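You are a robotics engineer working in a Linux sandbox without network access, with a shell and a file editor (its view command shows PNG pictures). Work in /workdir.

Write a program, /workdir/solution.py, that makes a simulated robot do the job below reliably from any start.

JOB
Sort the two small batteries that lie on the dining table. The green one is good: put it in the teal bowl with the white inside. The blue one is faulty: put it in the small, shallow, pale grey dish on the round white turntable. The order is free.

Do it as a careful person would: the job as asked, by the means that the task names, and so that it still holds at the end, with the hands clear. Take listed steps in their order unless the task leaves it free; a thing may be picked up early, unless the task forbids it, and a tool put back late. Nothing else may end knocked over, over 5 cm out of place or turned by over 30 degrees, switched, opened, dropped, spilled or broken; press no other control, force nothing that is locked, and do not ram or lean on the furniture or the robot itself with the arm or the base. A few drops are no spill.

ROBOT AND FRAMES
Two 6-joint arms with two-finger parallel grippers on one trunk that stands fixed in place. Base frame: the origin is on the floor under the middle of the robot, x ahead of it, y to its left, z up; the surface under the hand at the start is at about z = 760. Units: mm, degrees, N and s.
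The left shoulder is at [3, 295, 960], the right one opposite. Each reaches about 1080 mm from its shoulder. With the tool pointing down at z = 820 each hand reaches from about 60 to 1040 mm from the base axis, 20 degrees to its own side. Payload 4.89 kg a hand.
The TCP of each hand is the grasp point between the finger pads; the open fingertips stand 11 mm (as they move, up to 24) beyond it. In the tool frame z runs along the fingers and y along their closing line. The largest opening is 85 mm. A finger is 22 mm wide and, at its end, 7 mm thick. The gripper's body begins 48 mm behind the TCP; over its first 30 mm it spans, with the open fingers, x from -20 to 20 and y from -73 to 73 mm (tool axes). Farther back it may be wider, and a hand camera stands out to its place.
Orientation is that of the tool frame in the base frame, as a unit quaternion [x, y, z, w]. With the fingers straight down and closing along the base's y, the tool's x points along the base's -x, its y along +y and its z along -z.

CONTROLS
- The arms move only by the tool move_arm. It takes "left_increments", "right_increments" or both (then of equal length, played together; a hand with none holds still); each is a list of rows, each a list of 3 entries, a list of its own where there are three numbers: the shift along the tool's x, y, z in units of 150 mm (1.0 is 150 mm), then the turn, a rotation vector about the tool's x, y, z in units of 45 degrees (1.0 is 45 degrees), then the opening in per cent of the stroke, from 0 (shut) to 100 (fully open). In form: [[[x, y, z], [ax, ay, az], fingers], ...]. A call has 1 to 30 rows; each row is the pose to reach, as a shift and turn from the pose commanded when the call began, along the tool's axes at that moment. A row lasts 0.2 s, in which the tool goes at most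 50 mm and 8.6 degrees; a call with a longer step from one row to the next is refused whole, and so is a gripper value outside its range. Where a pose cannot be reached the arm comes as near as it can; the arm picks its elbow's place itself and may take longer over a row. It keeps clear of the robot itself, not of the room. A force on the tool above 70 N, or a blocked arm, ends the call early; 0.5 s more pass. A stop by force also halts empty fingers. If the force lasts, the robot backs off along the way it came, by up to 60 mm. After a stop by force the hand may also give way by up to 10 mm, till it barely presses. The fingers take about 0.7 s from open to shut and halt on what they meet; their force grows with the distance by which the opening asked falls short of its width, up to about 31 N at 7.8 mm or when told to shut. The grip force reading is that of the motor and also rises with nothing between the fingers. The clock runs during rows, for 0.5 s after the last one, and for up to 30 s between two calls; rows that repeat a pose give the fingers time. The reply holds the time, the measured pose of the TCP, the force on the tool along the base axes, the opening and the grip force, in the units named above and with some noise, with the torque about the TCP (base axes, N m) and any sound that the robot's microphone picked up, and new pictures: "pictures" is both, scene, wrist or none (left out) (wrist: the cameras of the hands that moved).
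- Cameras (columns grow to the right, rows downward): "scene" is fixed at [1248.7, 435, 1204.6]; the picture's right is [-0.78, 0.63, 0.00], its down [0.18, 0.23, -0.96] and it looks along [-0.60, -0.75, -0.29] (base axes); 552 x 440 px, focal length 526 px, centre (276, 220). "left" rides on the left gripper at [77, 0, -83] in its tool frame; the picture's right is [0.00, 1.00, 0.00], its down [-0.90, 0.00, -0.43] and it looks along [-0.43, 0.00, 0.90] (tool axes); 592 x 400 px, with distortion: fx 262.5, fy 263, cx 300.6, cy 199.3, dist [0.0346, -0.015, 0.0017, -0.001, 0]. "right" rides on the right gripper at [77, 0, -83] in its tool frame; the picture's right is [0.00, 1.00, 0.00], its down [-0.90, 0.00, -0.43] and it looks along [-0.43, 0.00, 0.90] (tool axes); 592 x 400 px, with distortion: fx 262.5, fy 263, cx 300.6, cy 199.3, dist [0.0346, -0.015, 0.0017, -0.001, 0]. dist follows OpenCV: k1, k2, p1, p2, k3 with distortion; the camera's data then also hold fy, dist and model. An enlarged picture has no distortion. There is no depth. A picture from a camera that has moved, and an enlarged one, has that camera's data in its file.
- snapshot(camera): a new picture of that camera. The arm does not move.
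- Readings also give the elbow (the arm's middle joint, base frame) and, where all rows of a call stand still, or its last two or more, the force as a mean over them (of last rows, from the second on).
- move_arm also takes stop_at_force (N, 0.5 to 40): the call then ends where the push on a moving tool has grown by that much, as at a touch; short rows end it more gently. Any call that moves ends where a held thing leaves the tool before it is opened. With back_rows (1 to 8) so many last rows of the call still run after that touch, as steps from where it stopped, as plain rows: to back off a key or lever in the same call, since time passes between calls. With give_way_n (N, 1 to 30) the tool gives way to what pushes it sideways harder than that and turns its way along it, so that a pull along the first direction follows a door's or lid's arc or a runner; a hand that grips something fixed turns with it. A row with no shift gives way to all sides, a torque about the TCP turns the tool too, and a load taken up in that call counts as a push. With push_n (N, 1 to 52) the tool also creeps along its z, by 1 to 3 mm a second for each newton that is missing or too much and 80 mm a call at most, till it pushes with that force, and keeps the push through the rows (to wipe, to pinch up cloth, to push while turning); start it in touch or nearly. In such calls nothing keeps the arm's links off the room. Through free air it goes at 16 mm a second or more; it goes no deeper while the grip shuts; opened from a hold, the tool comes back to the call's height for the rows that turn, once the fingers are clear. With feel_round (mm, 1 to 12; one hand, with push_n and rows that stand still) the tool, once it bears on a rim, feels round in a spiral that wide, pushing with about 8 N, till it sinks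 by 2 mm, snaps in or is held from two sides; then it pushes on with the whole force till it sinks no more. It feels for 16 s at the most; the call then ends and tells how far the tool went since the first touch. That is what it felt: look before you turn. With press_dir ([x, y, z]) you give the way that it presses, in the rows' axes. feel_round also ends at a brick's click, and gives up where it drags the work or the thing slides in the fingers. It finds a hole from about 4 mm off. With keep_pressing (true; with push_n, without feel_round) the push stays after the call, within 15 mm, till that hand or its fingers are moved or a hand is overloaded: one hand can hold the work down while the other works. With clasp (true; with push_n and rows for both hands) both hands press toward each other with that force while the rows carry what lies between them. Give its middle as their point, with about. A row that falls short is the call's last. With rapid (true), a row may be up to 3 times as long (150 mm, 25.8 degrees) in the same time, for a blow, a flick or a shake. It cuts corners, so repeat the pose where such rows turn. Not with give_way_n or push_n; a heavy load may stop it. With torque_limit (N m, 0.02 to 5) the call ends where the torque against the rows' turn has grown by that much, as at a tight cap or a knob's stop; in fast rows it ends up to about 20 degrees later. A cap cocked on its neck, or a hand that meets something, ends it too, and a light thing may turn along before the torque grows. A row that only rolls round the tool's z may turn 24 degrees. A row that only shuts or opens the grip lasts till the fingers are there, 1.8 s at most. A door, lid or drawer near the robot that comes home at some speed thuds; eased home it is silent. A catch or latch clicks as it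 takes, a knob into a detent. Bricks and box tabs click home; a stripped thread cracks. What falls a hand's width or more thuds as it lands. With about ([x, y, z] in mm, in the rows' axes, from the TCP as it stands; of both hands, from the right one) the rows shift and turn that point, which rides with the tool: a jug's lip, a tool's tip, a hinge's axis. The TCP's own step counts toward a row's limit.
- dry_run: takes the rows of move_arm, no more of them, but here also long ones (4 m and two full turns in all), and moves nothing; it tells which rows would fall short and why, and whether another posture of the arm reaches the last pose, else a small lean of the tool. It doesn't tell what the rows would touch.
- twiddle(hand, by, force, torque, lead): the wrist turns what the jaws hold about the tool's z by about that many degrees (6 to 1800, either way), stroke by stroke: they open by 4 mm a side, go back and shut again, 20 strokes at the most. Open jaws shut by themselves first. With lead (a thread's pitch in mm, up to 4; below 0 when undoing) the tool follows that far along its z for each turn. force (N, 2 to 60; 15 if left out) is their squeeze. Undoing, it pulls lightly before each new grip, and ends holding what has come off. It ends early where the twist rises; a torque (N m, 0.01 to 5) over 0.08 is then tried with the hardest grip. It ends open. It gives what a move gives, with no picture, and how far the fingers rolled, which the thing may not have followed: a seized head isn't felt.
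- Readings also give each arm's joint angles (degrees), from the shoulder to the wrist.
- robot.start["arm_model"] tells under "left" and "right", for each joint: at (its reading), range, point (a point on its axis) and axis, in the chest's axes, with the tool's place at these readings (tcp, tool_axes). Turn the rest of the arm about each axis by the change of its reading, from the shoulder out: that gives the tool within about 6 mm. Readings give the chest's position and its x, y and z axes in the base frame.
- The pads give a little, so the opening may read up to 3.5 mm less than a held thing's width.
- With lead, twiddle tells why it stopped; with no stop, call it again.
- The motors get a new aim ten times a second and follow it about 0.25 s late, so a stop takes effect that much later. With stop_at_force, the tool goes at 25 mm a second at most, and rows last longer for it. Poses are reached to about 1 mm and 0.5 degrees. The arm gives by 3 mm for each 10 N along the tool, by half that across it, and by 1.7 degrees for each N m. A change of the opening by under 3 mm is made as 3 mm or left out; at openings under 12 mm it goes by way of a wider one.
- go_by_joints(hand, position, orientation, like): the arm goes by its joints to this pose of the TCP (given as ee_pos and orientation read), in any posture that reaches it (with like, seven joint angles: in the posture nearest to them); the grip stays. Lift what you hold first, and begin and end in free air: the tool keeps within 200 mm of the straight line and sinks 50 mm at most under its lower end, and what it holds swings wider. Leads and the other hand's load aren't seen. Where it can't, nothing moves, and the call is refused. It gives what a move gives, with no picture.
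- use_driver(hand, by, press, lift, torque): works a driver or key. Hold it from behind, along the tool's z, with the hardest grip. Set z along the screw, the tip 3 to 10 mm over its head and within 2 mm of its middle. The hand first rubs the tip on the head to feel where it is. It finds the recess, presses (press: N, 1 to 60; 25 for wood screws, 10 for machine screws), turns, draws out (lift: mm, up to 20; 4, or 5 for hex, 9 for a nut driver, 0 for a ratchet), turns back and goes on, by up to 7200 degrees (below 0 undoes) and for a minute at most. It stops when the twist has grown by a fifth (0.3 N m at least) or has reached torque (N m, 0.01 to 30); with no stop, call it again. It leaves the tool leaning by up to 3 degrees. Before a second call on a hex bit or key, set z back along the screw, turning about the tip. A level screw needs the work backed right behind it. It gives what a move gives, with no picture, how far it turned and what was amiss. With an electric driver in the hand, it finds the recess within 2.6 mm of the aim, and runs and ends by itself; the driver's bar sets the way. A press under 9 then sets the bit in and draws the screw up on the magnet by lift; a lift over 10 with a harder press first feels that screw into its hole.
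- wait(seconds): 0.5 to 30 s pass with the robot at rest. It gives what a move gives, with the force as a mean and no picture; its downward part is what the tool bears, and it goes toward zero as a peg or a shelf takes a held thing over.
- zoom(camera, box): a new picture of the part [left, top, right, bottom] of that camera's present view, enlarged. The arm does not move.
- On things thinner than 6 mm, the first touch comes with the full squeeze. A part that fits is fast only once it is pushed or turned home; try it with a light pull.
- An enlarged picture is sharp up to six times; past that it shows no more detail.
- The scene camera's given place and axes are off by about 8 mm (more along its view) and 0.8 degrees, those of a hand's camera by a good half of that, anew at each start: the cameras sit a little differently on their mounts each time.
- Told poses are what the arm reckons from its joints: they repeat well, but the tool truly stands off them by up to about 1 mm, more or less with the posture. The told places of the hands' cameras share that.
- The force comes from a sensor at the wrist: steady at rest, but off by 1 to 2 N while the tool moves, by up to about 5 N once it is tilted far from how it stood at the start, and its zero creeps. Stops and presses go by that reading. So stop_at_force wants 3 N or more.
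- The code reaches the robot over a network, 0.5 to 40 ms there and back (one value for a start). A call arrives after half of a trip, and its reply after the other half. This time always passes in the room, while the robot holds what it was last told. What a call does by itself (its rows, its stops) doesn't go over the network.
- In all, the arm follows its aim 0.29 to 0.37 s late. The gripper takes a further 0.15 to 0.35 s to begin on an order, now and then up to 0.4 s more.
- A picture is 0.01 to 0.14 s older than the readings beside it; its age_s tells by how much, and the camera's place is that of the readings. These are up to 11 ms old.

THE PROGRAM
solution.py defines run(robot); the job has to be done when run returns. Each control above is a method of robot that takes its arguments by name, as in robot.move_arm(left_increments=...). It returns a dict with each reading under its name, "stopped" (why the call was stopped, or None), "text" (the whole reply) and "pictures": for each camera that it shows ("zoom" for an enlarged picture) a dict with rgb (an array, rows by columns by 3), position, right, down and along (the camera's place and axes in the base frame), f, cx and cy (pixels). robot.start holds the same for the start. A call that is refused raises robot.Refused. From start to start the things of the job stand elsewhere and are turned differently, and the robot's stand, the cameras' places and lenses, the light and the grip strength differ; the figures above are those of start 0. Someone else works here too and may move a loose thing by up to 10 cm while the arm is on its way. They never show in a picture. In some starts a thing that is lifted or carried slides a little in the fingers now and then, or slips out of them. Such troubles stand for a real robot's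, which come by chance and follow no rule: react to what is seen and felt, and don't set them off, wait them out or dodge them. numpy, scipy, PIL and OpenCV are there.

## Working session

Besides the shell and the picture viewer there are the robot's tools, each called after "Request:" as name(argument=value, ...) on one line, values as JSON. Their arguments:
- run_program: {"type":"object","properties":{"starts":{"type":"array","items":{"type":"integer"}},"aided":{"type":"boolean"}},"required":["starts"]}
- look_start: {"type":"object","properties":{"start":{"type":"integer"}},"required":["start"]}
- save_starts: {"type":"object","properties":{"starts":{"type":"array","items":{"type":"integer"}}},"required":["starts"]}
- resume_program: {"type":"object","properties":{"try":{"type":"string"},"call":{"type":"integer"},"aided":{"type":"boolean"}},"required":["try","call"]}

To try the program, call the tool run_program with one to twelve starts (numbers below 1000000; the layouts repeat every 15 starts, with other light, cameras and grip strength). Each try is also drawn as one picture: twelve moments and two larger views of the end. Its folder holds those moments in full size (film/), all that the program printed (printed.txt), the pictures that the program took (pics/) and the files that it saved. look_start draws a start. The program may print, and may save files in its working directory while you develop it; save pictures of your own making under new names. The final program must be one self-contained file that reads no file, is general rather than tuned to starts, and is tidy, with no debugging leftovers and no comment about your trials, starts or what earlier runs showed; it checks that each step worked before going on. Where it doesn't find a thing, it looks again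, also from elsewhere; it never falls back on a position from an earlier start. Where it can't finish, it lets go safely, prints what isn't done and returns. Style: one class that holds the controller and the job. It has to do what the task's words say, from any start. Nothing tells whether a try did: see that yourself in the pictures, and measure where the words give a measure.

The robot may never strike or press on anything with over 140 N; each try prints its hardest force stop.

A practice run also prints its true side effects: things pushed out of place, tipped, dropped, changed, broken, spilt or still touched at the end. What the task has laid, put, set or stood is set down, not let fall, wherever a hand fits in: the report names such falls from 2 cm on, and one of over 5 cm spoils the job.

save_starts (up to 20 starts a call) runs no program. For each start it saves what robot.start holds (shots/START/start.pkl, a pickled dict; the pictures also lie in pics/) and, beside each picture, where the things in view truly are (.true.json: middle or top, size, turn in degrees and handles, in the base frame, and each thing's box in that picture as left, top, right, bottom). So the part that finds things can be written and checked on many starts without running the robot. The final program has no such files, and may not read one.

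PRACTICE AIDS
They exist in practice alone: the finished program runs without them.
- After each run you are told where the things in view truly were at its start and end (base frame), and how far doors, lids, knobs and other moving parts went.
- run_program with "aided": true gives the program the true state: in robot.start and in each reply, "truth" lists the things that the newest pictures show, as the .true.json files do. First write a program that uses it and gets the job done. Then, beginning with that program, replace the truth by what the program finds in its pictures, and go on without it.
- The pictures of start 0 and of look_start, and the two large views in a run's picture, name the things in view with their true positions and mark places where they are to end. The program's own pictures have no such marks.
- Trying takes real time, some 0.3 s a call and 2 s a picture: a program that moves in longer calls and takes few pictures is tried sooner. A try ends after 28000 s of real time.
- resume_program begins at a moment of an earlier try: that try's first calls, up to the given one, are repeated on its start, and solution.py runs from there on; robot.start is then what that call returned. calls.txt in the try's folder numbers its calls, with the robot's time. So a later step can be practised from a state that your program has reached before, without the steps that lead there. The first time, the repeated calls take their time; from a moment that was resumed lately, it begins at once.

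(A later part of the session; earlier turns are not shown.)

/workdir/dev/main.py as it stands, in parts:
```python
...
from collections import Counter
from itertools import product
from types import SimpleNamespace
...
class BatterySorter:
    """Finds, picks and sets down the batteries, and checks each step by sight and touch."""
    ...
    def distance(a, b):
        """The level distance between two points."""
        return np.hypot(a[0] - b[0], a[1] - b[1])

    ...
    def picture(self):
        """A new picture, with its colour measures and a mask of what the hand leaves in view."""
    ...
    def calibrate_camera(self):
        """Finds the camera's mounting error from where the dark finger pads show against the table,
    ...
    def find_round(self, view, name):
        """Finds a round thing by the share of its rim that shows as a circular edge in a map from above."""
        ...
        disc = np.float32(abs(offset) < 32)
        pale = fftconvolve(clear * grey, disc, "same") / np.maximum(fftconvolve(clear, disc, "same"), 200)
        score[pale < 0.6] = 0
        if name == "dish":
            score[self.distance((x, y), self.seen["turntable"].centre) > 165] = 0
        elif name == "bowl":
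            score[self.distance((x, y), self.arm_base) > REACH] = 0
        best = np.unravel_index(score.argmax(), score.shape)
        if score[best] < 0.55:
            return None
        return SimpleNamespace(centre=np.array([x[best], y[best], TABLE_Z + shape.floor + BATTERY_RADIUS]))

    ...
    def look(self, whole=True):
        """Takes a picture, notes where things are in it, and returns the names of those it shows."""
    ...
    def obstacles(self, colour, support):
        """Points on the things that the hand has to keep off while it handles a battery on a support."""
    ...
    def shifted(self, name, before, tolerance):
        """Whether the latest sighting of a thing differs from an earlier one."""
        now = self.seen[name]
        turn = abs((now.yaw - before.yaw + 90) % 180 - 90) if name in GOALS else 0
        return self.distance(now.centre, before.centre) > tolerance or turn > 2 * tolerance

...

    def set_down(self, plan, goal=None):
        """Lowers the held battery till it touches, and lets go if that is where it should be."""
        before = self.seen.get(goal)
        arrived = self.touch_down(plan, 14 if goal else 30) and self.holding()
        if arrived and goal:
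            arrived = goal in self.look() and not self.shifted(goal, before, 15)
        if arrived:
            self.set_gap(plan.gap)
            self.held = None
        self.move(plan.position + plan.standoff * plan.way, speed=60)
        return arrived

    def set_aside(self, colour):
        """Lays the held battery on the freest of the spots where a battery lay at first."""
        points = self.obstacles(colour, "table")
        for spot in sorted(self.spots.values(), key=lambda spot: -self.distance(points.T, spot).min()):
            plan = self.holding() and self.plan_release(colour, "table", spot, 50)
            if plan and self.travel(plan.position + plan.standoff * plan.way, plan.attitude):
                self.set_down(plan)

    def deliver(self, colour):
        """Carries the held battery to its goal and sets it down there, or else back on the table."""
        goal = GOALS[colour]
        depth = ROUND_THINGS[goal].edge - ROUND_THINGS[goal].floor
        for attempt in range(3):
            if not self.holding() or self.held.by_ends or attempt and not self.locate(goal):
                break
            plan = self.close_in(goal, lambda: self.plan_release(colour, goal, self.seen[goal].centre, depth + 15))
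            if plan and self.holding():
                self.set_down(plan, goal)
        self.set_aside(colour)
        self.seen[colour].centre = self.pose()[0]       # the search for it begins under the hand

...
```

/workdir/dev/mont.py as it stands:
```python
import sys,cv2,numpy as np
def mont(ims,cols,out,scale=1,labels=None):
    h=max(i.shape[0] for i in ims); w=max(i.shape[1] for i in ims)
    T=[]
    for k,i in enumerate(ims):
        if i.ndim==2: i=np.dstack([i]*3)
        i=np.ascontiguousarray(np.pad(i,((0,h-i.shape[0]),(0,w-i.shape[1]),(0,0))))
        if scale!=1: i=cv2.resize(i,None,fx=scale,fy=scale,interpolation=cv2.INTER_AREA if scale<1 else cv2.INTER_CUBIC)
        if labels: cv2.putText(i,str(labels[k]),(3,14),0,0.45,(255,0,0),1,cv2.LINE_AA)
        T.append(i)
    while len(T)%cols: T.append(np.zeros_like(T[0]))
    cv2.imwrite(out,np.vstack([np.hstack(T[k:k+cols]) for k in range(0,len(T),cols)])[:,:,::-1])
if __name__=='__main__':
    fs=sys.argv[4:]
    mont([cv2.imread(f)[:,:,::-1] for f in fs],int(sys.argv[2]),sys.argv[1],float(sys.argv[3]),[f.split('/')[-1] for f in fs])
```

View /workdir/runs/014_start1017/film.png

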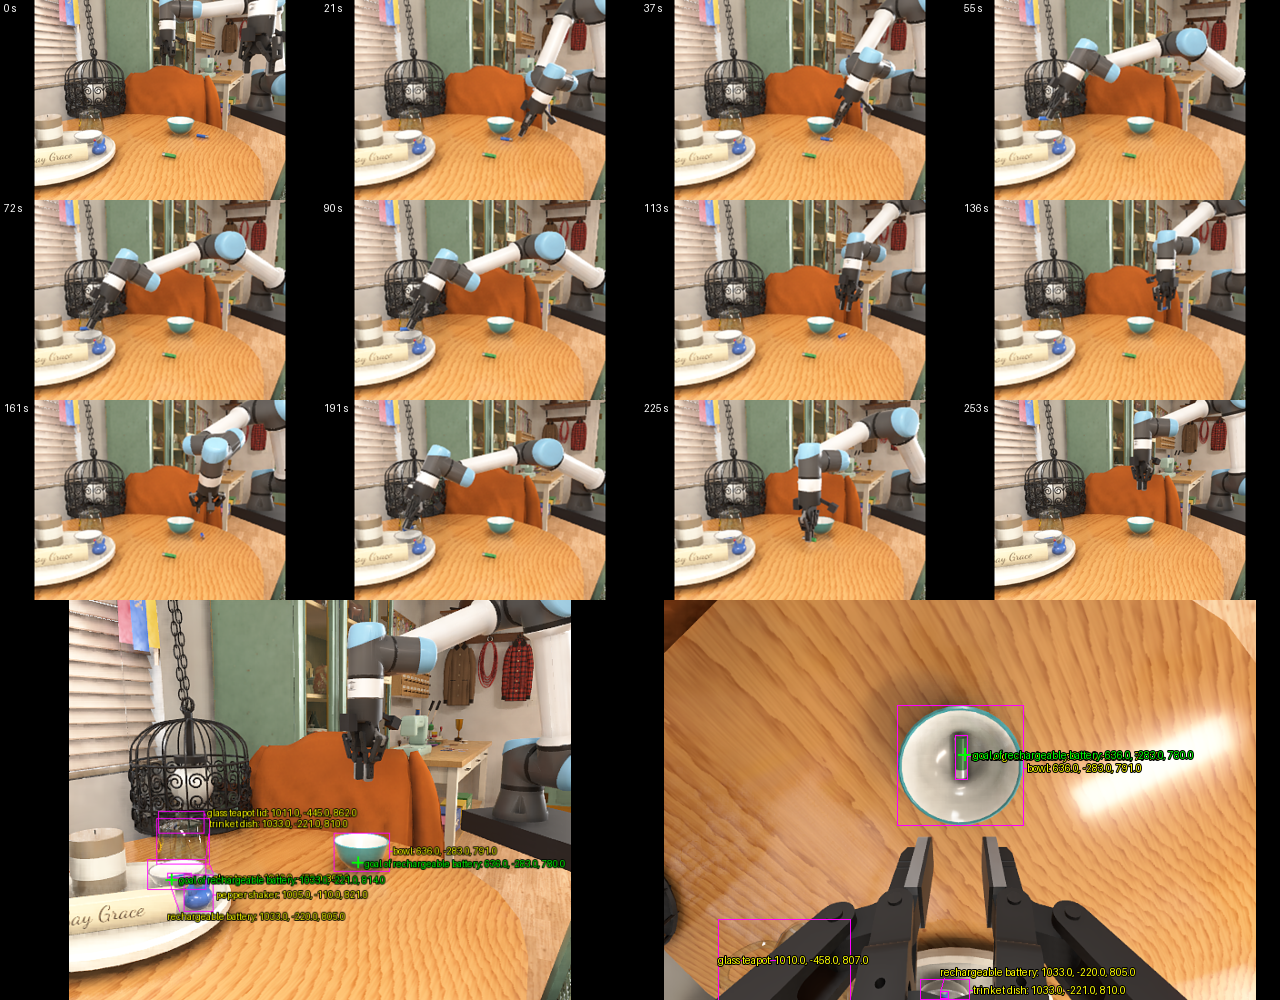

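View /workdir/runs/014_start20417/film.png

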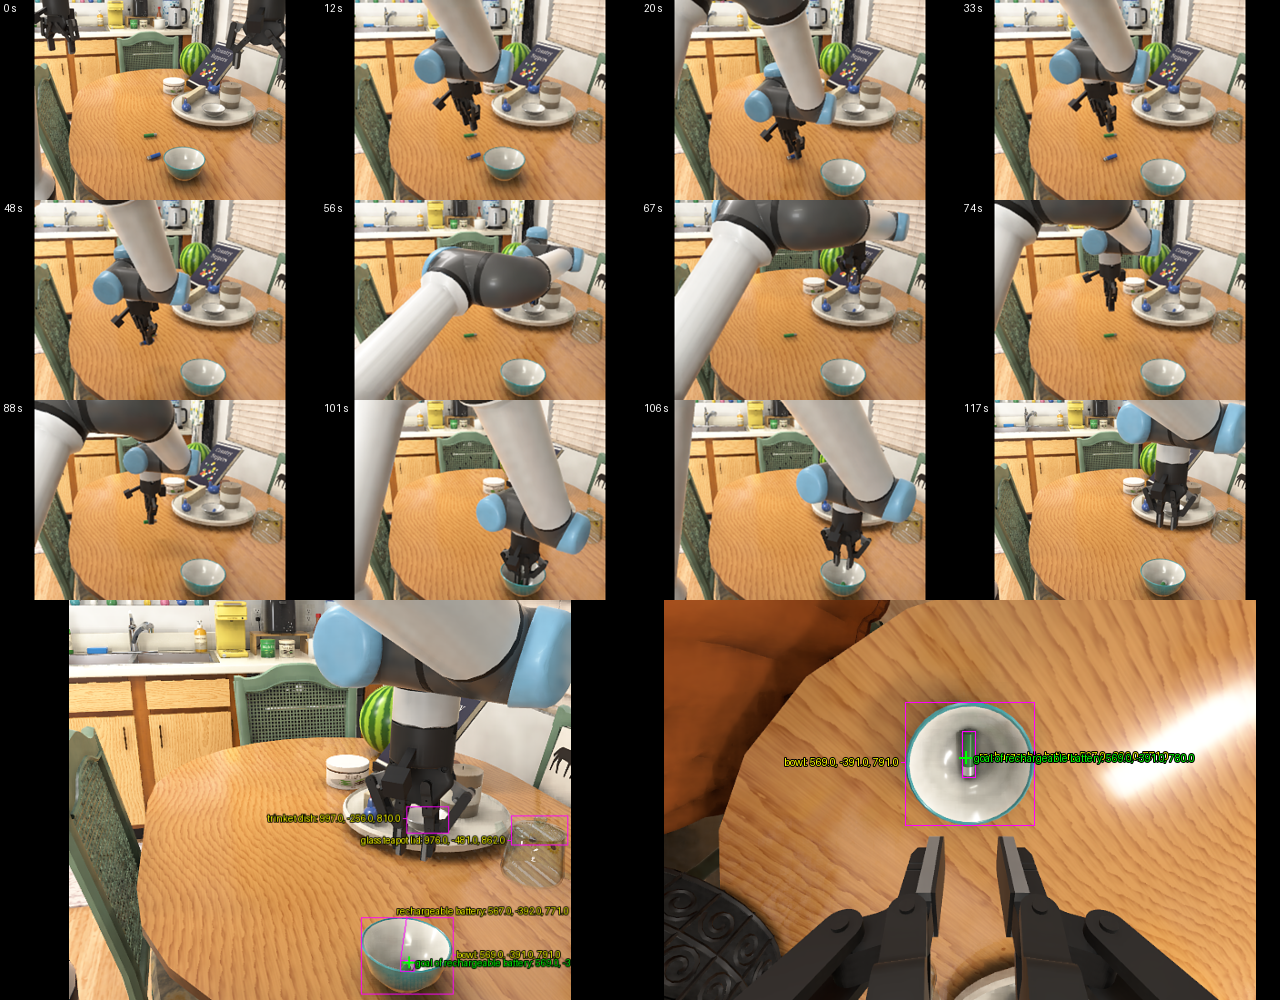

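```bash
cd /workdir && awk '{printf "%s", ($4=="move_arm"?"m":($4=="dry_run"?"d":"S(" $2 ") "))}' runs/014_start1017/calls.txt; echo; awk '{printf "%s", ($4=="move_arm"?"m":($4=="dry_run"?"d":"S(" $2 ") "))}' runs/014_start20417/calls.txt; echo; ls runs/014_start1017/pics/*right.png | wc -l
```

```text
mmmS(6.7) S(6.9) mS(9.1) dddddddmmS(15.5) mmmmS(23.9) mmmS(30.7) dddddddmmS(37.2) mmmmS(45.5) mmdddddddddddddmmmS(56.9) mmmS(62.6) mmmS(67.7) dddddddddddddmmS(72.5) mmmS(78.2) mmmS(83.4) dddddddddddddmmS(88.1) mmmS(93.9) mdmmmmmmmmmS(114.7) dddddddmmS(122.0) mmmmS(129.9) mmdmmmmmmmmmS(155.8) dddddddmmS(164.3) dddddddmmmS(170.6) mmmmS(179.1) mmdmmmS(191.4) mmmS(197.6) mmmmS(204.1) mS(207.0) ddmmS(213.7) mmmmS(221.3) mmdmmmS(232.0) mmmS(239.4) mmmmS(246.2) mS(249.6) mS(253.0) 
mmmS(6.7) S(6.8) mS(9.2) dddddmmS(15.1) mmmmS(23.1) mmdmmS(30.4) dddddmmS(36.2) mmmmS(44.4) mmdmmmS(55.7) mmmS(61.2) mmmmS(67.5) mS(70.5) ddmmS(76.9) mmmmS(84.5) mmdmmmS(95.2) mmmS(102.2) mmmmS(108.9) mS(112.6) mS(116.6) 
35
```

```bash
cd /workdir && cp solution.py dev/v_013.py && cat dev/main.py dev/hook.py > solution.py
```

```text
(no output)
```

Request:
run_program(starts=[1017], aided=true)

```text
start 1017: the program ran to its end; ended at 102 s after 74 calls; force stops 0; side effects: none; picture: runs/015_start1017/film.png
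truly, at the start (base frame, mm): rechargeable battery middle [777.0, -70.0, 767.0], turned -45.0 degrees; bowl middle [636.0, -283.0, 791.0], turned -45.0 degrees; rechargeable battery middle [573.0, -197.0, 767.0], turned 134.0 degrees; trinket dish middle [1033.0, -221.0, 810.0], turned -115.0 degrees; glass teapot lid middle [1011.0, -445.0, 862.0], turned -45.0 degrees; glass teapot middle [1010.0, -458.0, 807.0], turned 85.0 degrees
truly, at the end (base frame, mm): rechargeable battery middle [636.0, -282.0, 771.0], turned 13.0 degrees; bowl middle [636.0, -283.0, 791.0], turned -45.0 degrees; rechargeable battery middle [1032.0, -223.0, 805.0], turned -169.0 degrees; trinket dish middle [1033.0, -221.0, 810.0], turned -115.0 degrees; glass teapot lid middle [1011.0, -445.0, 862.0], turned -45.0 degrees; pepper shaker middle [1004.0, -111.0, 821.0], turned 45.0 degrees; glass teapot middle [1010.0, -458.0, 807.0], turned 85.0 degrees
truly, parts that move: lazy susan turntable turns from 0 (shut) to 360 (open) degrees: -70 at the start, -70 to -70 on the way, -70 at the end
Done: the blue battery is in the dish.
Done: the green battery is in the bowl.
```

```bash
cd /workdir && cp dev/v_013.py solution.py && cut -c1-215 runs/015_start1017/trace.txt | sed 's/ *stopped in row.*/ TOUCH/' | sed -n 1,112p
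```

```text
1 1.9 prepare.park_left_arm [654.2, -401.4, 1068.0] gap 85.1 F [0.2, 0.0, 0.1]   
2 4.5 prepare.park_left_arm [654.3, -401.3, 1068.0] gap 85.1 F [0.5, -0.7, -0.1]   
3 6.7 prepare.travel [560.1, -220.2, 1090.4] gap 85.1 F [-0.8, -0.5, 0.1]   
    look 1 blue[575, -199, 767]/-45/table bowl[635, -285, 771] turntable[1134, -185, 801] || TRUE re[777, -70, 767]/-45/0 bo[636, -283, 791]/-45/0 re[573, -197, 767]/134/0 tr[1033, -221, 810]/-115/0
6 8.4 locate.travel [560.0, -220.0, 1089.4] gap 85.1 F [-0.1, -0.5, 0.3]   
    look 2 blue[575, -199, 767]/-45/table bowl[636, -287, 771] || TRUE re[777, -70, 767]/-45/0 bo[636, -283, 791]/-45/0 re[573, -197, 767]/134/0 tr[1033, -221, 810]/-115/0
8 11.0 locate.travel [720.1, -200.4, 1049.9] gap 85.1 F [0.3, -0.3, -0.3]   
    look 3 bowl[638, -285, 771] dish[1036, -226, 805] green[780, -73, 767]/-44/table || TRUE re[777, -70, 767]/-45/0 bo[636, -283, 791]/-45/0 re[573, -197, 767]/134/0 tr[1033, -221, 810]/-115/0
10 13.6 locate.travel [574.3, -199.3, 979.8] gap 85.1 F [0.9, -0.2, 0.1]   
    look 4 blue[575, -197, 767]/-46/table bowl[638, -284, 771] green[780, -71, 767]/-42/table || TRUE re[777, -70, 767]/-45/0 bo[636, -283, 791]/-45/0 re[573, -197, 767]/134/0 tr[1033, -221, 810]/-115/0
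    plan ([573.0, -195.0, 785.0], [134.0, 24.0, -180.0], 38, 40.9)
19 17.2 pick.close_in.travel [553.0, -173.7, 900.3] gap 38.5 F [0.9, -0.7, 0.4]   
20 20.0 pick.close_in.travel [552.7, -174.4, 850.8] gap 38.5 F [0.9, -0.9, 0.2]   
    look 5 blue[574, -201, 767]/-46/table || TRUE re[777, -70, 767]/-45/0 bo[636, -283, 791]/-45/0 re[573, -197, 767]/134/0 tr[1033, -221, 810]/-115/0
22 21.7 pick.close_in [551.6, -177.1, 851.0] gap 38.5 F [0.4, -0.1, 0.1]   
23 25.5 pick.touch_down [570.1, -196.3, 793.2] gap 38.5 F [0.6, -0.3, -0.5]   
24 27.5 pick.touch_down [572.1, -198.9, 784.9] gap 38.5 F [1.3, -0.9, 0.8] TOUCH
25 28.5 pick [572.1, -198.8, 787.0] gap 38.5 F [1.5, -1.6, 0.1]   
    look 6 blue[575, -201, 767]/-45/table || TRUE re[777, -70, 767]/-45/0 bo[636, -283, 791]/-45/0 re[573, -197, 767]/134/0 tr[1033, -221, 810]/-115/0
27 30.5 pick.set_gap [572.1, -198.8, 787.0] gap 14.1 F [1.2, -0.6, 0.4]   
28 32.5 pick [551.7, -177.4, 850.6] gap 14.1 F [0.8, -0.7, -0.6]   
    plan ([1033.0, -227.0, 823.0], [-169.0, 24.0, -180.0], 25.6, 6.2)
30 34.1 deliver.close_in.travel.rise [551.6, -177.4, 900.0] gap 14.1 F [1.2, -0.3, -0.9]   
31 38.1 deliver.close_in.travel [1033.2, -228.1, 898.7] gap 14.1 F [0.6, -0.7, -0.3]   
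32 40.5 deliver.close_in.travel [1032.9, -227.0, 863.1] gap 14.1 F [0.2, -0.3, -0.3]   
    look 7 dish[1036, -222, 805] || TRUE re[777, -70, 767]/-45/0 bo[636, -283, 791]/-45/0 re[1032, -227, 843]/-169/2 tr[1033, -221, 810]/-115/0
34 42.1 deliver.close_in [1032.3, -222.6, 863.3] gap 14.1 F [0.1, -1.1, 0.2]   
35 44.5 deliver.set_down.touch_down [1032.9, -222.6, 831.1] gap 14.1 F [0.3, -0.7, 0.5]   
36 46.4 deliver.set_down.touch_down [1033.1, -222.4, 824.8] gap 14.1 F [0.0, -0.7, 1.8] TOUCH
    look 8 dish[1038, -222, 805] || TRUE re[777, -70, 767]/-45/0 bo[636, -283, 791]/-45/0 re[1032, -223, 805]/-169/1 tr[1033, -221, 810]/-115/0
38 48.1 deliver.set_down.set_gap [1033.1, -222.5, 824.7] gap 25.9 F [0.0, -0.7, 1.1]   
39 49.7 deliver.set_down [1032.4, -222.6, 863.4] gap 25.9 F [-0.1, -0.7, -0.1]   
40 51.2 locate.travel.rise [1032.3, -222.8, 899.9] gap 25.9 F [0.6, -0.6, -0.4]   
41 53.0 locate.travel [922.9, -245.7, 979.6] gap 25.9 F [-0.2, -0.4, 0.2]   
    look 9 blue[1041, -223, 805]/11/dish dish[1036, -223, 805] || TRUE re[777, -70, 767]/-45/0 bo[636, -283, 791]/-45/0 re[1032, -223, 805]/-169/0 tr[1033, -221, 810]/-115/0
43 56.0 locate.travel [779.7, -70.7, 979.5] gap 25.5 F [1.2, -0.9, 0.4]   
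    look 10 dish[1036, -223, 805] green[780, -71, 767]/-45/table || TRUE re[777, -70, 767]/-45/0 bo[636, -283, 791]/-45/0 re[1032, -223, 805]/-169/0 tr[1033, -221, 810]/-115/0
    plan ([780.0, -71.0, 783.0], [135.0, 0.0, 180.0], 38, 100.0)
47 59.4 pick.close_in.travel [780.1, -71.8, 899.9] gap 37.7 F [0.4, -0.3, -0.2]   
48 62.6 pick.close_in.travel [780.0, -71.5, 842.8] gap 37.7 F [0.0, -0.2, 0.2]   
    look 11 green[777, -72, 767]/-45/table || TRUE re[777, -70, 767]/-45/0 bo[636, -283, 791]/-45/0 re[1032, -223, 805]/-169/0 tr[1033, -221, 810]/-115/0
50 64.0 pick.close_in [777.8, -71.8, 842.8] gap 37.7 F [0.4, -1.0, 1.0]   
51 67.2 pick.touch_down [776.9, -71.6, 791.7] gap 37.7 F [1.0, 0.1, 0.8]   
52 69.3 pick.touch_down [776.9, -71.4, 782.4] gap 38.1 F [0.0, -0.6, 1.0] TOUCH
53 70.3 pick [776.9, -71.5, 784.6] gap 38.1 F [0.1, -0.8, -0.1]   
    look 12 green[776, -70, 767]/-44/table || TRUE re[777, -70, 767]/-45/0 bo[636, -283, 791]/-45/0 re[1032, -223, 805]/-169/0 tr[1033, -221, 810]/-115/0
55 72.3 pick.set_gap [776.9, -71.5, 784.5] gap 14.1 F [0.2, -0.9, -0.4]   
56 74.1 pick [776.8, -71.5, 843.0] gap 14.1 F [0.8, -0.7, -0.3]   
    plan ([638.0, -284.0, 789.0], [-167.0, 0.0, 180.0], 25.6, 4.7)
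58 75.8 deliver.close_in.travel.rise [777.4, -71.7, 899.2] gap 14.1 F [-0.2, -0.3, -1.0]   
59 78.2 deliver.close_in.travel [638.4, -284.7, 900.9] gap 14.1 F [-0.1, -0.3, -0.5]   
60 80.9 deliver.close_in.travel [638.3, -282.9, 861.0] gap 14.1 F [0.6, -0.6, -0.7]   
    look 13 bowl[636, -284, 771] || TRUE re[638, -283, 843]/14/0 bo[636, -283, 791]/-45/0 re[1032, -223, 805]/-169/0 tr[1033, -221, 810]/-115/0
62 82.5 deliver.close_in [636.4, -284.0, 860.4] gap 14.1 F [0.3, -0.5, -0.1]   
63 86.4 deliver.set_down.touch_down [636.2, -283.3, 797.3] gap 13.7 F [0.4, -0.5, 0.1]   
64 88.4 deliver.set_down.touch_down [636.2, -283.3, 788.5] gap 13.7 F [0.1, -0.3, 1.8] TOUCH
    look 14 bowl[635, -284, 771] || TRUE re[636, -283, 771]/13/8 bo[636, -283, 791]/-45/0 re[1032, -223, 805]/-169/0 tr[1033, -221, 810]/-115/0
66 90.2 deliver.set_down.set_gap [636.2, -283.3, 788.5] gap 25.5 F [0.3, -0.3, 1.2]   
67 92.4 deliver.set_down [636.5, -283.4, 860.9] gap 25.5 F [0.1, 0.0, -0.2]   
68 93.8 locate.travel.rise [635.8, -283.2, 899.9] gap 25.5 F [0.1, -0.3, -0.5]   
69 95.2 locate.travel [636.4, -283.5, 980.0] gap 25.5 F [0.1, -0.6, -0.2]   
    look 15 bowl[638, -284, 771] green[632, -284, 771]/12/bowl || TRUE re[636, -282, 771]/13/0 bo[636, -283, 791]/-45/0 re[1032, -223, 805]/-169/0 tr[1033, -221, 810]/-115/0
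71 98.6 locate.travel [922.6, -247.5, 980.1] gap 25.5 F [0.7, -1.2, -0.8]   
    look 16 blue[1041, -223, 805]/11/dish dish[1036, -223, 805] || TRUE re[636, -282, 771]/13/0 bo[636, -283, 791]/-45/0 re[1032, -223, 805]/-169/0 tr[1033, -221, 810]/-115/0
73 102.0 locate.travel [632.2, -283.2, 979.7] gap 25.5 F [0.7, -1.0, 0.2]   
    look 17 bowl[638, -284, 771] green[632, -284, 771]/12/bowl || TRUE re[636, -282, 771]/13/0 bo[636, -283, 791]/-45/0 re[1032, -223, 805]/-169/0 tr[1033, -221, 810]/-115/0
cal [ 5.  3. -7.] [1.0607693  1.0179121  0.91771036]
```

```bash
cd /workdir && cat runs/014_start1017/pics/008_right.json; echo; cat > dev/replay.py <<'EOF'
import sys,glob,json,cv2,numpy as np
sys.path.insert(0,'dev')
from scipy.spatial.transform import Rotation
import main
from mont import mont
CAM=np.array([[0,1,0],[-0.90,0,-0.43],[-0.43,0,0.90]]); CAM=CAM/np.linalg.norm(CAM,axis=1)[:,None]
def load(f):
    j=json.load(open(f[:-3]+'json')); pic={k:(np.array(v) if isinstance(v,list) else v) for k,v in j.items()}
    pic['rgb']=np.ascontiguousarray(cv2.imread(f)[:,:,::-1]); return pic
class Fake:
    def __init__(s): s.start={'arm_model':{'right':{'point':[[0,-295,0]]}},'chest position':[0,0,960]}
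    def snapshot(s,camera): return {'pictures':{'right':dict(s.pic)}}
def setup(job,pic,gap,cam):
    A=np.array([pic['right'],pic['down'],pic['along']])
    R=Rotation.from_matrix(A.T@cam[0]); tcp=pic['position']-R.apply(cam[1])
    job.robot.pic=pic; job.state={'right_ee_pos':tcp,'right_orientation':R.as_quat(),'right_finger_gap':gap}
    return tcp,R
if __name__=='__main__':
    fs=sorted(glob.glob(sys.argv[1]+'/pics/*_right.png'))
    p0=load(fs[0]); R0=Rotation.from_quat([0,1,0,0]); cam=(np.array([p0['right'],p0['down'],p0['along']])@R0.as_matrix(),np.array([77,0,-83.]))
    job=main.BatterySorter(Fake())
    setup(job,load(fs[1]),85,cam); print(job.calibrate_camera(),job.camera_shift,job.white)
    for k,f in enumerate(fs[2:]):
        pic=load(f); z=pic['position'][2]
        tcp,R=setup(job,pic,25,cam)
        names=job.look()
        print(f[-13:-10],tcp.round(),R.as_euler('ZYX',degrees=True).round(),' '.join('%s%s%s'%(n,np.round(job.seen[n].centre).astype(int).tolist(),'/%d/%s'%(job.seen[n].yaw,job.seen[n].support) if n in main.GOALS else '') for n in sorted(names)))
EOF
python dev/replay.py runs/014_start1017; python dev/mont.py m1017.png 4 0.54 $(ls runs/014_start1017/pics/*_right.png | sed -n 4,23p)
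```

```text
{"position": [503.4, -229.3, 1061.9], "right": [-0.3923, 0.9199, 0.0014], "down": [0.8292, 0.353, 0.4332], "along": [0.398, 0.1711, -0.9013], "f": 262.5, "cx": 300.6, "cy": 199.3, "fy": 263.0, "dist": [0.0346, -0.015, 0.0017, -0.001, 0], "model": "radial", "age_s": 0.053}
True [ 7.  4. -6.] [1.0442502 0.9909028 0.9637293]
006 [ 560. -219. 1090.] [-180.   -0. -180.] blue[573, -198, 767]/-45/table green[777, -72, 767]/-43/table
008 [ 574. -199.  979.] [-157.    0.  180.] blue[573, -197, 767]/-45/table bowl[635, -284, 771]
019 [ 551. -174.  851.] [ 134.   24. -180.] blue[572, -197, 767]/-46/table
025 [ 571. -198.  787.] [ 135.   24. -180.] 
030 [ 654. -192.  980.] [-159.   -0. -180.] blue[652, -189, 767]/-43/table bowl[636, -284, 771]
042 [ 619. -155.  851.] [136.  24. 180.] blue[652, -188, 767]/-43/table bowl[633, -276, 771] green[772, -68, 767]/-38/table
048 [ 640. -177.  787.] [136.  24. 180.] blue[654, -189, 767]/-43/table
069 [1019. -229.  863.] [-169.   32.  180.] 
074 [1019. -225.  826.] [-169.   32.  180.] 
079 [ 922. -245.  980.] [-168.   20. -180.] dish[1032, -223, 805] turntable[1134, -180, 801]
096 [1017. -226.  864.] [-169.   32. -180.] dish[1033, -221, 805]
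101 [1019. -225.  826.] [-169.   32. -180.] blue[1064, -216, 805]/9/dish
106 [ 921. -244.  979.] [-169.   20.  180.] dish[1032, -223, 805]
122 [1016. -227.  864.] [-168.   32. -180.] dish[1033, -222, 805]
127 [1017. -225.  826.] [-168.   32. -180.] blue[1058, -218, 805]/14/dish
143 [ 556. -206.  980.] [-157.    0. -180.] blue[568, -205, 767]/22/table bowl[635, -284, 771]
154 [ 570. -204.  837.] [-67.  -0. 180.] blue[567, -203, 767]/22/table bowl[635, -282, 771]
160 [ 566. -200.  781.] [-67.  -0. 180.] 
176 [ 573. -198.  980.] [-156.    0.  180.] blue[572, -198, 767]/67/table bowl[635, -284, 771]
187 [ 593. -152.  848.] [  67.   36. -180.] blue[570, -198, 767]/66/table bowl[633, -277, 771]
199 [ 586. -155.  848.] [  67.   36. -180.] blue[569, -198, 767]/66/table bowl[633, -277, 771]
204 [ 568. -197.  787.] [  67.   36. -180.] 
213 [1030. -221.  866.] [-168.   28.  180.] dish[1033, -222, 805]
217 [1030. -222.  827.] [-169.   28. -180.] dish[1036, -221, 805]
223 [ 921. -245.  979.] [-168.   19.  180.] blue[1039, -220, 805]/11/dish dish[1033, -223, 805]
225 [780. -70. 979.] [-154.    0. -180.] blue[1041, -221, 805]/6/dish dish[1033, -222, 805] green[777, -71, 767]/-45/table
231 [779. -71. 844.] [ 135.   -0. -180.] green[776, -69, 767]/-45/table
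236 [776. -71. 784.] [134.  -0. 180.] green[775, -67, 767]/-45/table
244 [ 635. -286.  860.] [-167.    0.  180.] bowl[635, -282, 771]
249 [ 636. -282.  788.] [-167.    0.  180.] bowl[632, -282, 771] green[636, -282, 771]/12/bowl
254 [ 636. -283.  980.] [-167.   -0. -180.] bowl[636, -284, 771] green[631, -284, 771]/12/bowl
256 [ 922. -243.  980.] [-169.   20.  180.] blue[1039, -219, 805]/9/dish dish[1033, -223, 805]
259 [ 632. -284.  979.] [-167.    0. -180.] bowl[636, -284, 771] green[631, -284, 771]/13/bowl
```

View /workdir/m1017.png

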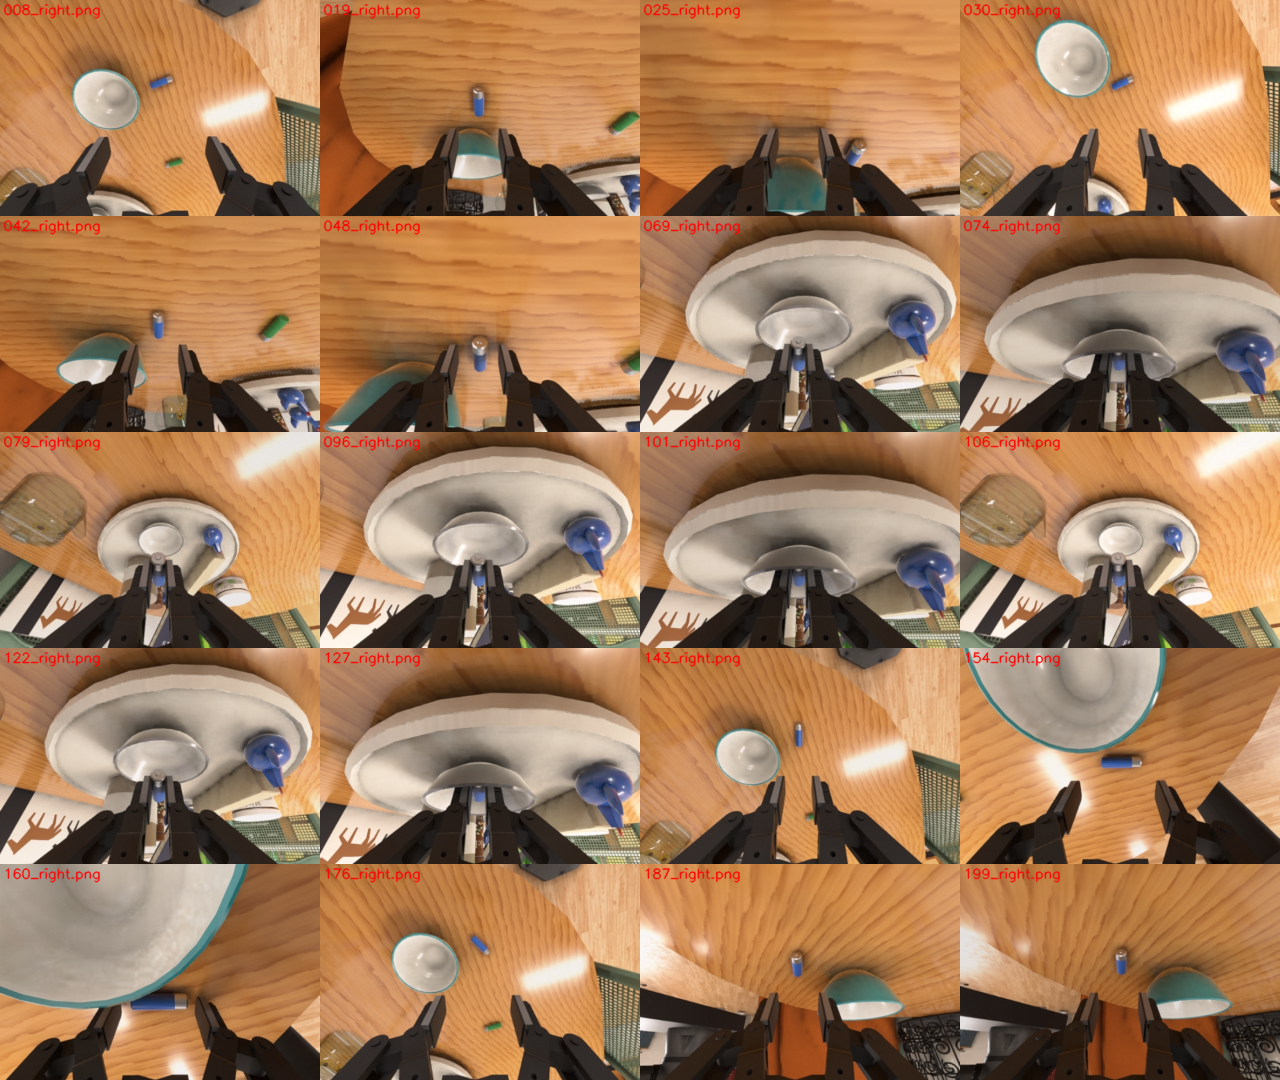

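```bash
cd /workdir && cat > dev/replay2.py <<'EOF'
import sys,glob,numpy as np,types
sys.path.insert(0,'dev')
from scipy.spatial.transform import Rotation
src=open('dev/main.py').read().replace("        if score[best] < 0.55:","        self.dbg=score[best],x[best],y[best]\n        if score[best] < 0.55:")
main=types.ModuleType('m'); exec(src,main.__dict__)
from replay import load,Fake,setup
rows=[]
for d in sorted(glob.glob('runs/01[34]*')):
    fs=sorted(glob.glob(d+'/pics/*_right.png'))
    p0=load(fs[0]); R0=Rotation.from_quat([0,1,0,0]); cam=(np.array([p0['right'],p0['down'],p0['along']])@R0.as_matrix(),np.array([77,0,-83.]))
    job=main.BatterySorter(Fake())
    setup(job,load(fs[1]),85,cam); job.calibrate_camera()
    for f in fs[2:]:
        pic=load(f); tcp,R=setup(job,pic,25,cam)
        if 'turntable' not in job.seen:
            t=job.find_round(job.picture(),'turntable')
            if t: job.seen['turntable']=t
        if tcp[0]>950 and tcp[2]<880 and 'turntable' in job.seen:
            setup(job,pic,14,cam); job.find_round(job.picture(),'dish')
            rows.append((round(R.as_euler('ZYX',degrees=True)[1]),'touch' if tcp[2]<845 else 'over',round(job.dbg[0],2)))
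from collections import defaultdict
D=defaultdict(list)
for l,k,s in rows: D[k,l].append(float(s))
for k in sorted(D): print(k,sorted(D[k]))
EOF
python dev/replay2.py; cat dev/sc.py; cat dev/stage.py
```

```text
('over', 12) [0.73, 0.77, 0.78, 0.79, 0.8, 0.81, 0.81, 0.82, 0.82, 0.82, 0.83, 0.84, 0.85]
('over', 24) [0.76]
('over', 28) [0.77]
('over', 32) [0.67, 0.68]
('touch', 12) [0.65, 0.7, 0.73, 0.73, 0.74, 0.75, 0.76, 0.8, 0.8, 0.81, 0.82, 0.82, 0.82, 0.83, 0.86]
('touch', 16) [0.83]
('touch', 24) [0.69]
('touch', 28) [0.66]
('touch', 32) [0.46, 0.5]
_SC={(471,-180):[('blue','B',78,120,60,-25,0)],        # start 0: diagonal near the bowl
     (531,-267):[('blue','B',66,100,90,-35,0)],        # 1: tangent under the rim
     (628,-194):[('blue','B',80,70,90,-25,0)],         # 2: tangent near the rim
     (575,-137):[('blue','D',62,165,90,-25,0)],        # 3: on the deck, before the dish
     (515,-92):[('blue','B',275,56.5,-101,0,0)],       # 11: beside the green one
     (526,-199):[('blue','T',212,180,90,-35,0)],       # 13: on the table at the turntable's edge
     }

# ======== staging of awkward places (development only)
def _stage(job,colour,pos,yaw,roll=0,lean=0):
    for _ in range(4):
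        if job.locate(colour) and job.pick(colour):
            tw=(yaw-job.bearing(pos)+180)%360-180
            if abs(tw)>110: yaw+=180; roll=-roll; lean=-lean
            att=job.attitude(yaw,lean)*Rotation.from_euler('x',roll,degrees=True)
            way=-att.apply(UP)
            plan=SimpleNamespace(position=np.array(pos,float)-att.apply(job.held.grip)+abs(roll)/6*UP,attitude=att,way=way,standoff=70,gap=21)
            if job.travel(plan.position+70*way,att) and job.holding():
                job.touch_down(plan,9); job.set_gap(21); job.held=None; job.move(plan.position+70*way,speed=60); job.rise(); return
def _scenario(job,B,D,blue):
    H=job.heading; key=min(_SC,key=lambda k:np.hypot(k[0]-blue[0],k[1]-blue[1]))
    for colour,where,r,ang,yaw,roll,lean in _SC[key]:
        base={'B':(*B,766.8),'in':(*B,770.8),'D':(*D,800.8),'T':(D[0]+102,D[1]+41,766.8)}[where]
        _stage(job,colour,np.array(base)+r*H(ang),ang+yaw,roll,lean)
def run(robot):
    spy=_Spy(robot); job=_Dev(spy)
    try:
        job.reaching_lean=lambda p:0; job.prepare(); T=spy.last['truth']; job.locate('dish'); g=lambda n:[t for t in T if t['name']==n][-1]['centre'][:2]
        _scenario(job,g('bowl'),g('trinket dish'),g('rechargeable battery'))
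        spy.w('0 0 STAGED'); job.misses.clear(); job.prepare=lambda:None; del job.reaching_lean; job.run()
    finally:
        spy.w('cal',job.camera_shift,job.white); _pk.dump(spy.log,open('log.pkl','wb'))
```

```bash
cd /workdir && python - <<'EOF'
p='dev/main.py'
s=open(p).read()
def rep(a,b):
    global s
    assert s.count(a)==1,a
    s=s.replace(a,b)
rep("from itertools import product","from itertools import combinations_with_replacement, product")
rep('''    def set_down(self, plan, goal=None):
        """Lowers the held battery till it touches, and lets go if that is where it should be."""
''','''    def set_down(self, plan, goal=None, must_see=False):
        """Lowers the held battery till it touches, and lets go unless the touch comes too early or the goal
        has moved; with must_see, the goal also has to be made out from down there."""
''')
rep("            arrived = goal in self.look() and not self.shifted(goal, before, 15)\n",
    "            arrived = (goal in self.look() or not must_see) and not self.shifted(goal, before, 15)\n")
rep('''        """Lays the held battery on the freest of the spots where a battery lay at first."""
        points = self.obstacles(colour, "table")
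        for spot in sorted(self.spots.values(), key=lambda spot: -self.distance(points.T, spot).min()):
''','''        """Lays the held battery on the table where there is most room: where a battery lay, or halfway between."""
        points = self.obstacles(colour, "table")
        spots = [(a + b) / 2 for a, b in combinations_with_replacement(self.spots.values(), 2)]
        for spot in sorted(spots, key=lambda spot: -self.distance(points.T, spot).min()):
''')
rep("                self.set_down(plan, goal)\n",
    "                self.set_down(plan, goal, must_see=attempt == 0)    # a leaning hand may see the rim too flat\n")
open(p,'w').write(s)
EOF
awk 'length>120{print FILENAME": "FNR": "length}' dev/main.py
cat > dev/sc2.py <<'EOF'
_SC={(573,-197):[('blue','B',95,80.3,-123.3,0,0)],       # 12: as found
     (572,-170):[('blue','B',95,80.3,-123.3,0,0)],       # 10: the same
     (521,-62):[('blue','B',92,75,-120,0,0)],            # 6
     (662,-116):[('blue','B',88,90,90,0,0)],             # 4: tangent, by the ends
     (531,-267):[('blue','B',88,100,90,0,0)],            # 1: tangent, by the ends
     (524,-210):[('green','B',88,60,90,0,0)],            # 9: green tangent
     }
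EOF
cat dev/main.py dev/hook.py dev/sc2.py dev/stage.py > solution.py && python -c "import solution"; for s in 312 327 310 306 304 301 309; do echo -n "$s:$((s%15)) "; done
```

```text
312:12 327:12 310:10 306:6 304:4 301:1 309:9 
```

Request:
run_program(starts=[312,327,310,306,304,301,309], aided=true)

```text
start 312: the program ran to its end; ended at 140 s after 92 calls; force stops 0; side effects: none; picture: runs/016_start312/film.png
truly, at the start (base frame, mm): rechargeable battery middle [777.0, -70.0, 767.0], turned -45.0 degrees; bowl middle [636.0, -283.0, 791.0], turned -45.0 degrees; rechargeable battery middle [573.0, -197.0, 767.0], turned 134.0 degrees; trinket dish middle [1033.0, -221.0, 810.0], turned -115.0 degrees
truly, at the end (base frame, mm): rechargeable battery middle [636.0, -285.0, 771.0], turned 13.0 degrees; bowl middle [636.0, -285.0, 791.0], turned -44.0 degrees; rechargeable battery middle [1029.0, -222.0, 807.0], turned -168.0 degrees; trinket dish middle [1033.0, -221.0, 810.0], turned -115.0 degrees; glass teapot lid middle [1011.0, -445.0, 862.0], turned -45.0 degrees; pepper shaker middle [1004.0, -111.0, 821.0], turned 45.0 degrees; glass teapot middle [1010.0, -458.0, 807.0], turned 85.0 degrees
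truly, parts that move: lazy susan turntable turns from 0 (shut) to 360 (open) degrees: -70 at the start, -70 to -70 on the way, -70 at the end
Done: the blue battery is in the dish.
Done: the green battery is in the bowl.

start 327: the program ran to its end; ended at 147 s after 102 calls; force stops 0; side effects: none; picture: runs/016_start327/film.png
truly, at the start (base frame, mm): rechargeable battery middle [777.0, -70.0, 767.0], turned -45.0 degrees; bowl middle [637.0, -283.0, 791.0], turned -45.0 degrees; rechargeable battery middle [573.0, -197.0, 767.0], turned 134.0 degrees; trinket dish middle [1033.0, -221.0, 810.0], turned -115.0 degrees
truly, at the end (base frame, mm): rechargeable battery middle [636.0, -284.0, 771.0], turned 13.0 degrees; bowl middle [636.0, -284.0, 791.0], turned -44.0 degrees; rechargeable battery middle [1034.0, -222.0, 805.0], turned -169.0 degrees; trinket dish middle [1033.0, -221.0, 810.0], turned -115.0 degrees; glass teapot lid middle [1011.0, -445.0, 862.0], turned -45.0 degrees; pepper shaker middle [1004.0, -110.0, 821.0], turned 45.0 degrees; glass teapot middle [1010.0, -457.0, 807.0], turned 85.0 degrees
truly, parts that move: lazy susan turntable turns from 0 (shut) to 360 (open) degrees: -70 at the start, -70 to -69.9 on the way, -69.9 at the end
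Done: the blue battery is in the dish.
Done: the green battery is in the bowl.

start 310: the program ran to its end; ended at 165 s after 110 calls; force stops 0; side effects: none; picture: runs/016_start310/film.png
truly, at the start (base frame, mm): rechargeable battery middle [777.0, -70.0, 767.0], turned -45.0 degrees; bowl middle [637.0, -283.0, 791.0], turned -45.0 degrees; rechargeable battery middle [572.0, -170.0, 767.0], turned -19.0 degrees; trinket dish middle [1033.0, -221.0, 810.0], turned -115.0 degrees
truly, at the end (base frame, mm): rechargeable battery middle [634.0, -288.0, 771.0], turned 13.0 degrees; bowl middle [636.0, -286.0, 791.0], turned -44.0 degrees; rechargeable battery middle [1035.0, -223.0, 805.0], turned 12.0 degrees; trinket dish middle [1033.0, -221.0, 810.0], turned -115.0 degrees; glass teapot lid middle [1011.0, -445.0, 862.0], turned -45.0 degrees; pepper shaker middle [1005.0, -110.0, 821.0], turned 45.0 degrees
truly, parts that move: lazy susan turntable turns from 0 (shut) to 360 (open) degrees: -70 at the start, -70 to -70 on the way, -70 at the end
The fingers are empty: the battery was missed or has slipped out.
Done: the blue battery is in the dish.
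Done: the green battery is in the bowl.

start 306: the program ran to its end; ended at 181 s after 127 calls; force stops 0; side effects: none; picture: runs/016_start306/film.png
truly, at the start (base frame, mm): rechargeable battery middle [777.0, -70.0, 767.0], turned -45.0 degrees; bowl middle [637.0, -283.0, 791.0], turned -45.0 degrees; rechargeable battery middle [521.0, -62.0, 767.0], turned 117.0 degrees; trinket dish middle [1033.0, -221.0, 810.0], turned -115.0 degrees
truly, at the end (base frame, mm): rechargeable battery middle [636.0, -285.0, 771.0], turned 14.0 degrees; bowl middle [636.0, -283.0, 791.0], turned -45.0 degrees; rechargeable battery middle [1033.0, -220.0, 805.0], turned 11.0 degrees; trinket dish middle [1033.0, -221.0, 810.0], turned -115.0 degrees; glass teapot lid middle [1011.0, -445.0, 862.0], turned -45.0 degrees; pepper shaker middle [1005.0, -110.0, 821.0], turned 45.0 degrees; glass teapot middle [1010.0, -457.0, 807.0], turned 85.0 degrees
truly, parts that move: lazy susan turntable turns from 0 (shut) to 360 (open) degrees: -70 at the start, -70 to -70 on the way, -70 at the end
The fingers are empty: the battery was missed or has slipped out.
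Done: the blue battery is in the dish.
Done: the green battery is in the bowl.

start 304: the program ran to its end; ended at 340 s after 328 calls; force stops 0; side effects: none; picture: runs/016_start304/film.png
truly, at the start (base frame, mm): rechargeable battery middle [777.0, -70.0, 767.0], turned -45.0 degrees; bowl middle [637.0, -283.0, 791.0], turned -45.0 degrees; rechargeable battery middle [662.0, -116.0, 767.0], turned -140.0 degrees; trinket dish middle [1033.0, -221.0, 810.0], turned -115.0 degrees
truly, at the end (base frame, mm): rechargeable battery middle [637.0, -287.0, 771.0], turned 13.0 degrees; bowl middle [637.0, -286.0, 791.0], turned -45.0 degrees; rechargeable battery middle [636.0, -198.0, 767.0], turned -180.0 degrees; trinket dish middle [1033.0, -221.0, 810.0], turned -115.0 degrees; glass teapot lid middle [1011.0, -445.0, 862.0], turned -45.0 degrees; pepper shaker middle [1005.0, -110.0, 821.0], turned 45.0 degrees; glass teapot middle [1010.0, -457.0, 807.0], turned 85.0 degrees
truly, parts that move: lazy susan turntable turns from 0 (shut) to 360 (open) degrees: -70 at the start, -70 to -70 on the way, -70 at the end
Not done: the blue battery was not seen in the dish.
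Done: the green battery is in the bowl.

start 301: the program ran to its end; ended at 209 s after 139 calls; force stops 0; side effects: none; picture: runs/016_start301/film.png
truly, at the start (base frame, mm): rechargeable battery middle [742.0, -176.0, 767.0], turned -45.0 degrees; bowl middle [601.0, -389.0, 791.0], turned -45.0 degrees; rechargeable battery middle [531.0, -267.0, 767.0], turned 136.0 degrees; trinket dish middle [998.0, -327.0, 810.0], turned -115.0 degrees
truly, at the end (base frame, mm): rechargeable battery middle [600.0, -388.0, 771.0], turned 3.0 degrees; bowl middle [601.0, -389.0, 791.0], turned -45.0 degrees; rechargeable battery middle [998.0, -329.0, 805.0], turned -174.0 degrees; trinket dish middle [998.0, -327.0, 810.0], turned -115.0 degrees; glass teapot lid middle [976.0, -551.0, 862.0], turned -45.0 degrees
truly, parts that move: lazy susan turntable turns from 0 (shut) to 360 (open) degrees: -70 at the start, -70.1 to -70 on the way, -70.1 at the end
The fingers are empty: the battery was missed or has slipped out.
The fingers are empty: the battery was missed or has slipped out.
The fingers are empty: the battery was missed or has slipped out.
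Done: the blue battery is in the dish.
Done: the green battery is in the bowl.

start 309: the program ran to its end; ended at 227 s after 153 calls; force stops 0; side effects: none; picture: runs/016_start309/film.png
truly, at the start (base frame, mm): rechargeable battery middle [742.0, -105.0, 767.0], turned -45.0 degrees; bowl middle [601.0, -318.0, 791.0], turned -45.0 degrees; rechargeable battery middle [524.0, -210.0, 767.0], turned -173.0 degrees; trinket dish middle [998.0, -256.0, 810.0], turned -115.0 degrees; glass teapot lid middle [976.0, -480.0, 862.0], turned -45.0 degrees
truly, at the end (base frame, mm): rechargeable battery middle [599.0, -320.0, 771.0], turned 10.0 degrees; bowl middle [600.0, -320.0, 791.0], turned -45.0 degrees; rechargeable battery middle [997.0, -257.0, 805.0], turned -171.0 degrees; trinket dish middle [997.0, -256.0, 810.0], turned -115.0 degrees; glass teapot lid middle [976.0, -480.0, 862.0], turned -45.0 degrees; pepper shaker middle [969.0, -145.0, 821.0], turned 45.0 degrees
truly, parts that move: lazy susan turntable turns from 0 (shut) to 360 (open) degrees: -70 at the start, -70.1 to -70 on the way, -70.1 at the end
The fingers are empty: the battery was missed or has slipped out.
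The fingers are empty: the battery was missed or has slipped out.
Done: the blue battery is in the dish.
Done: the green battery is in the bowl.
```

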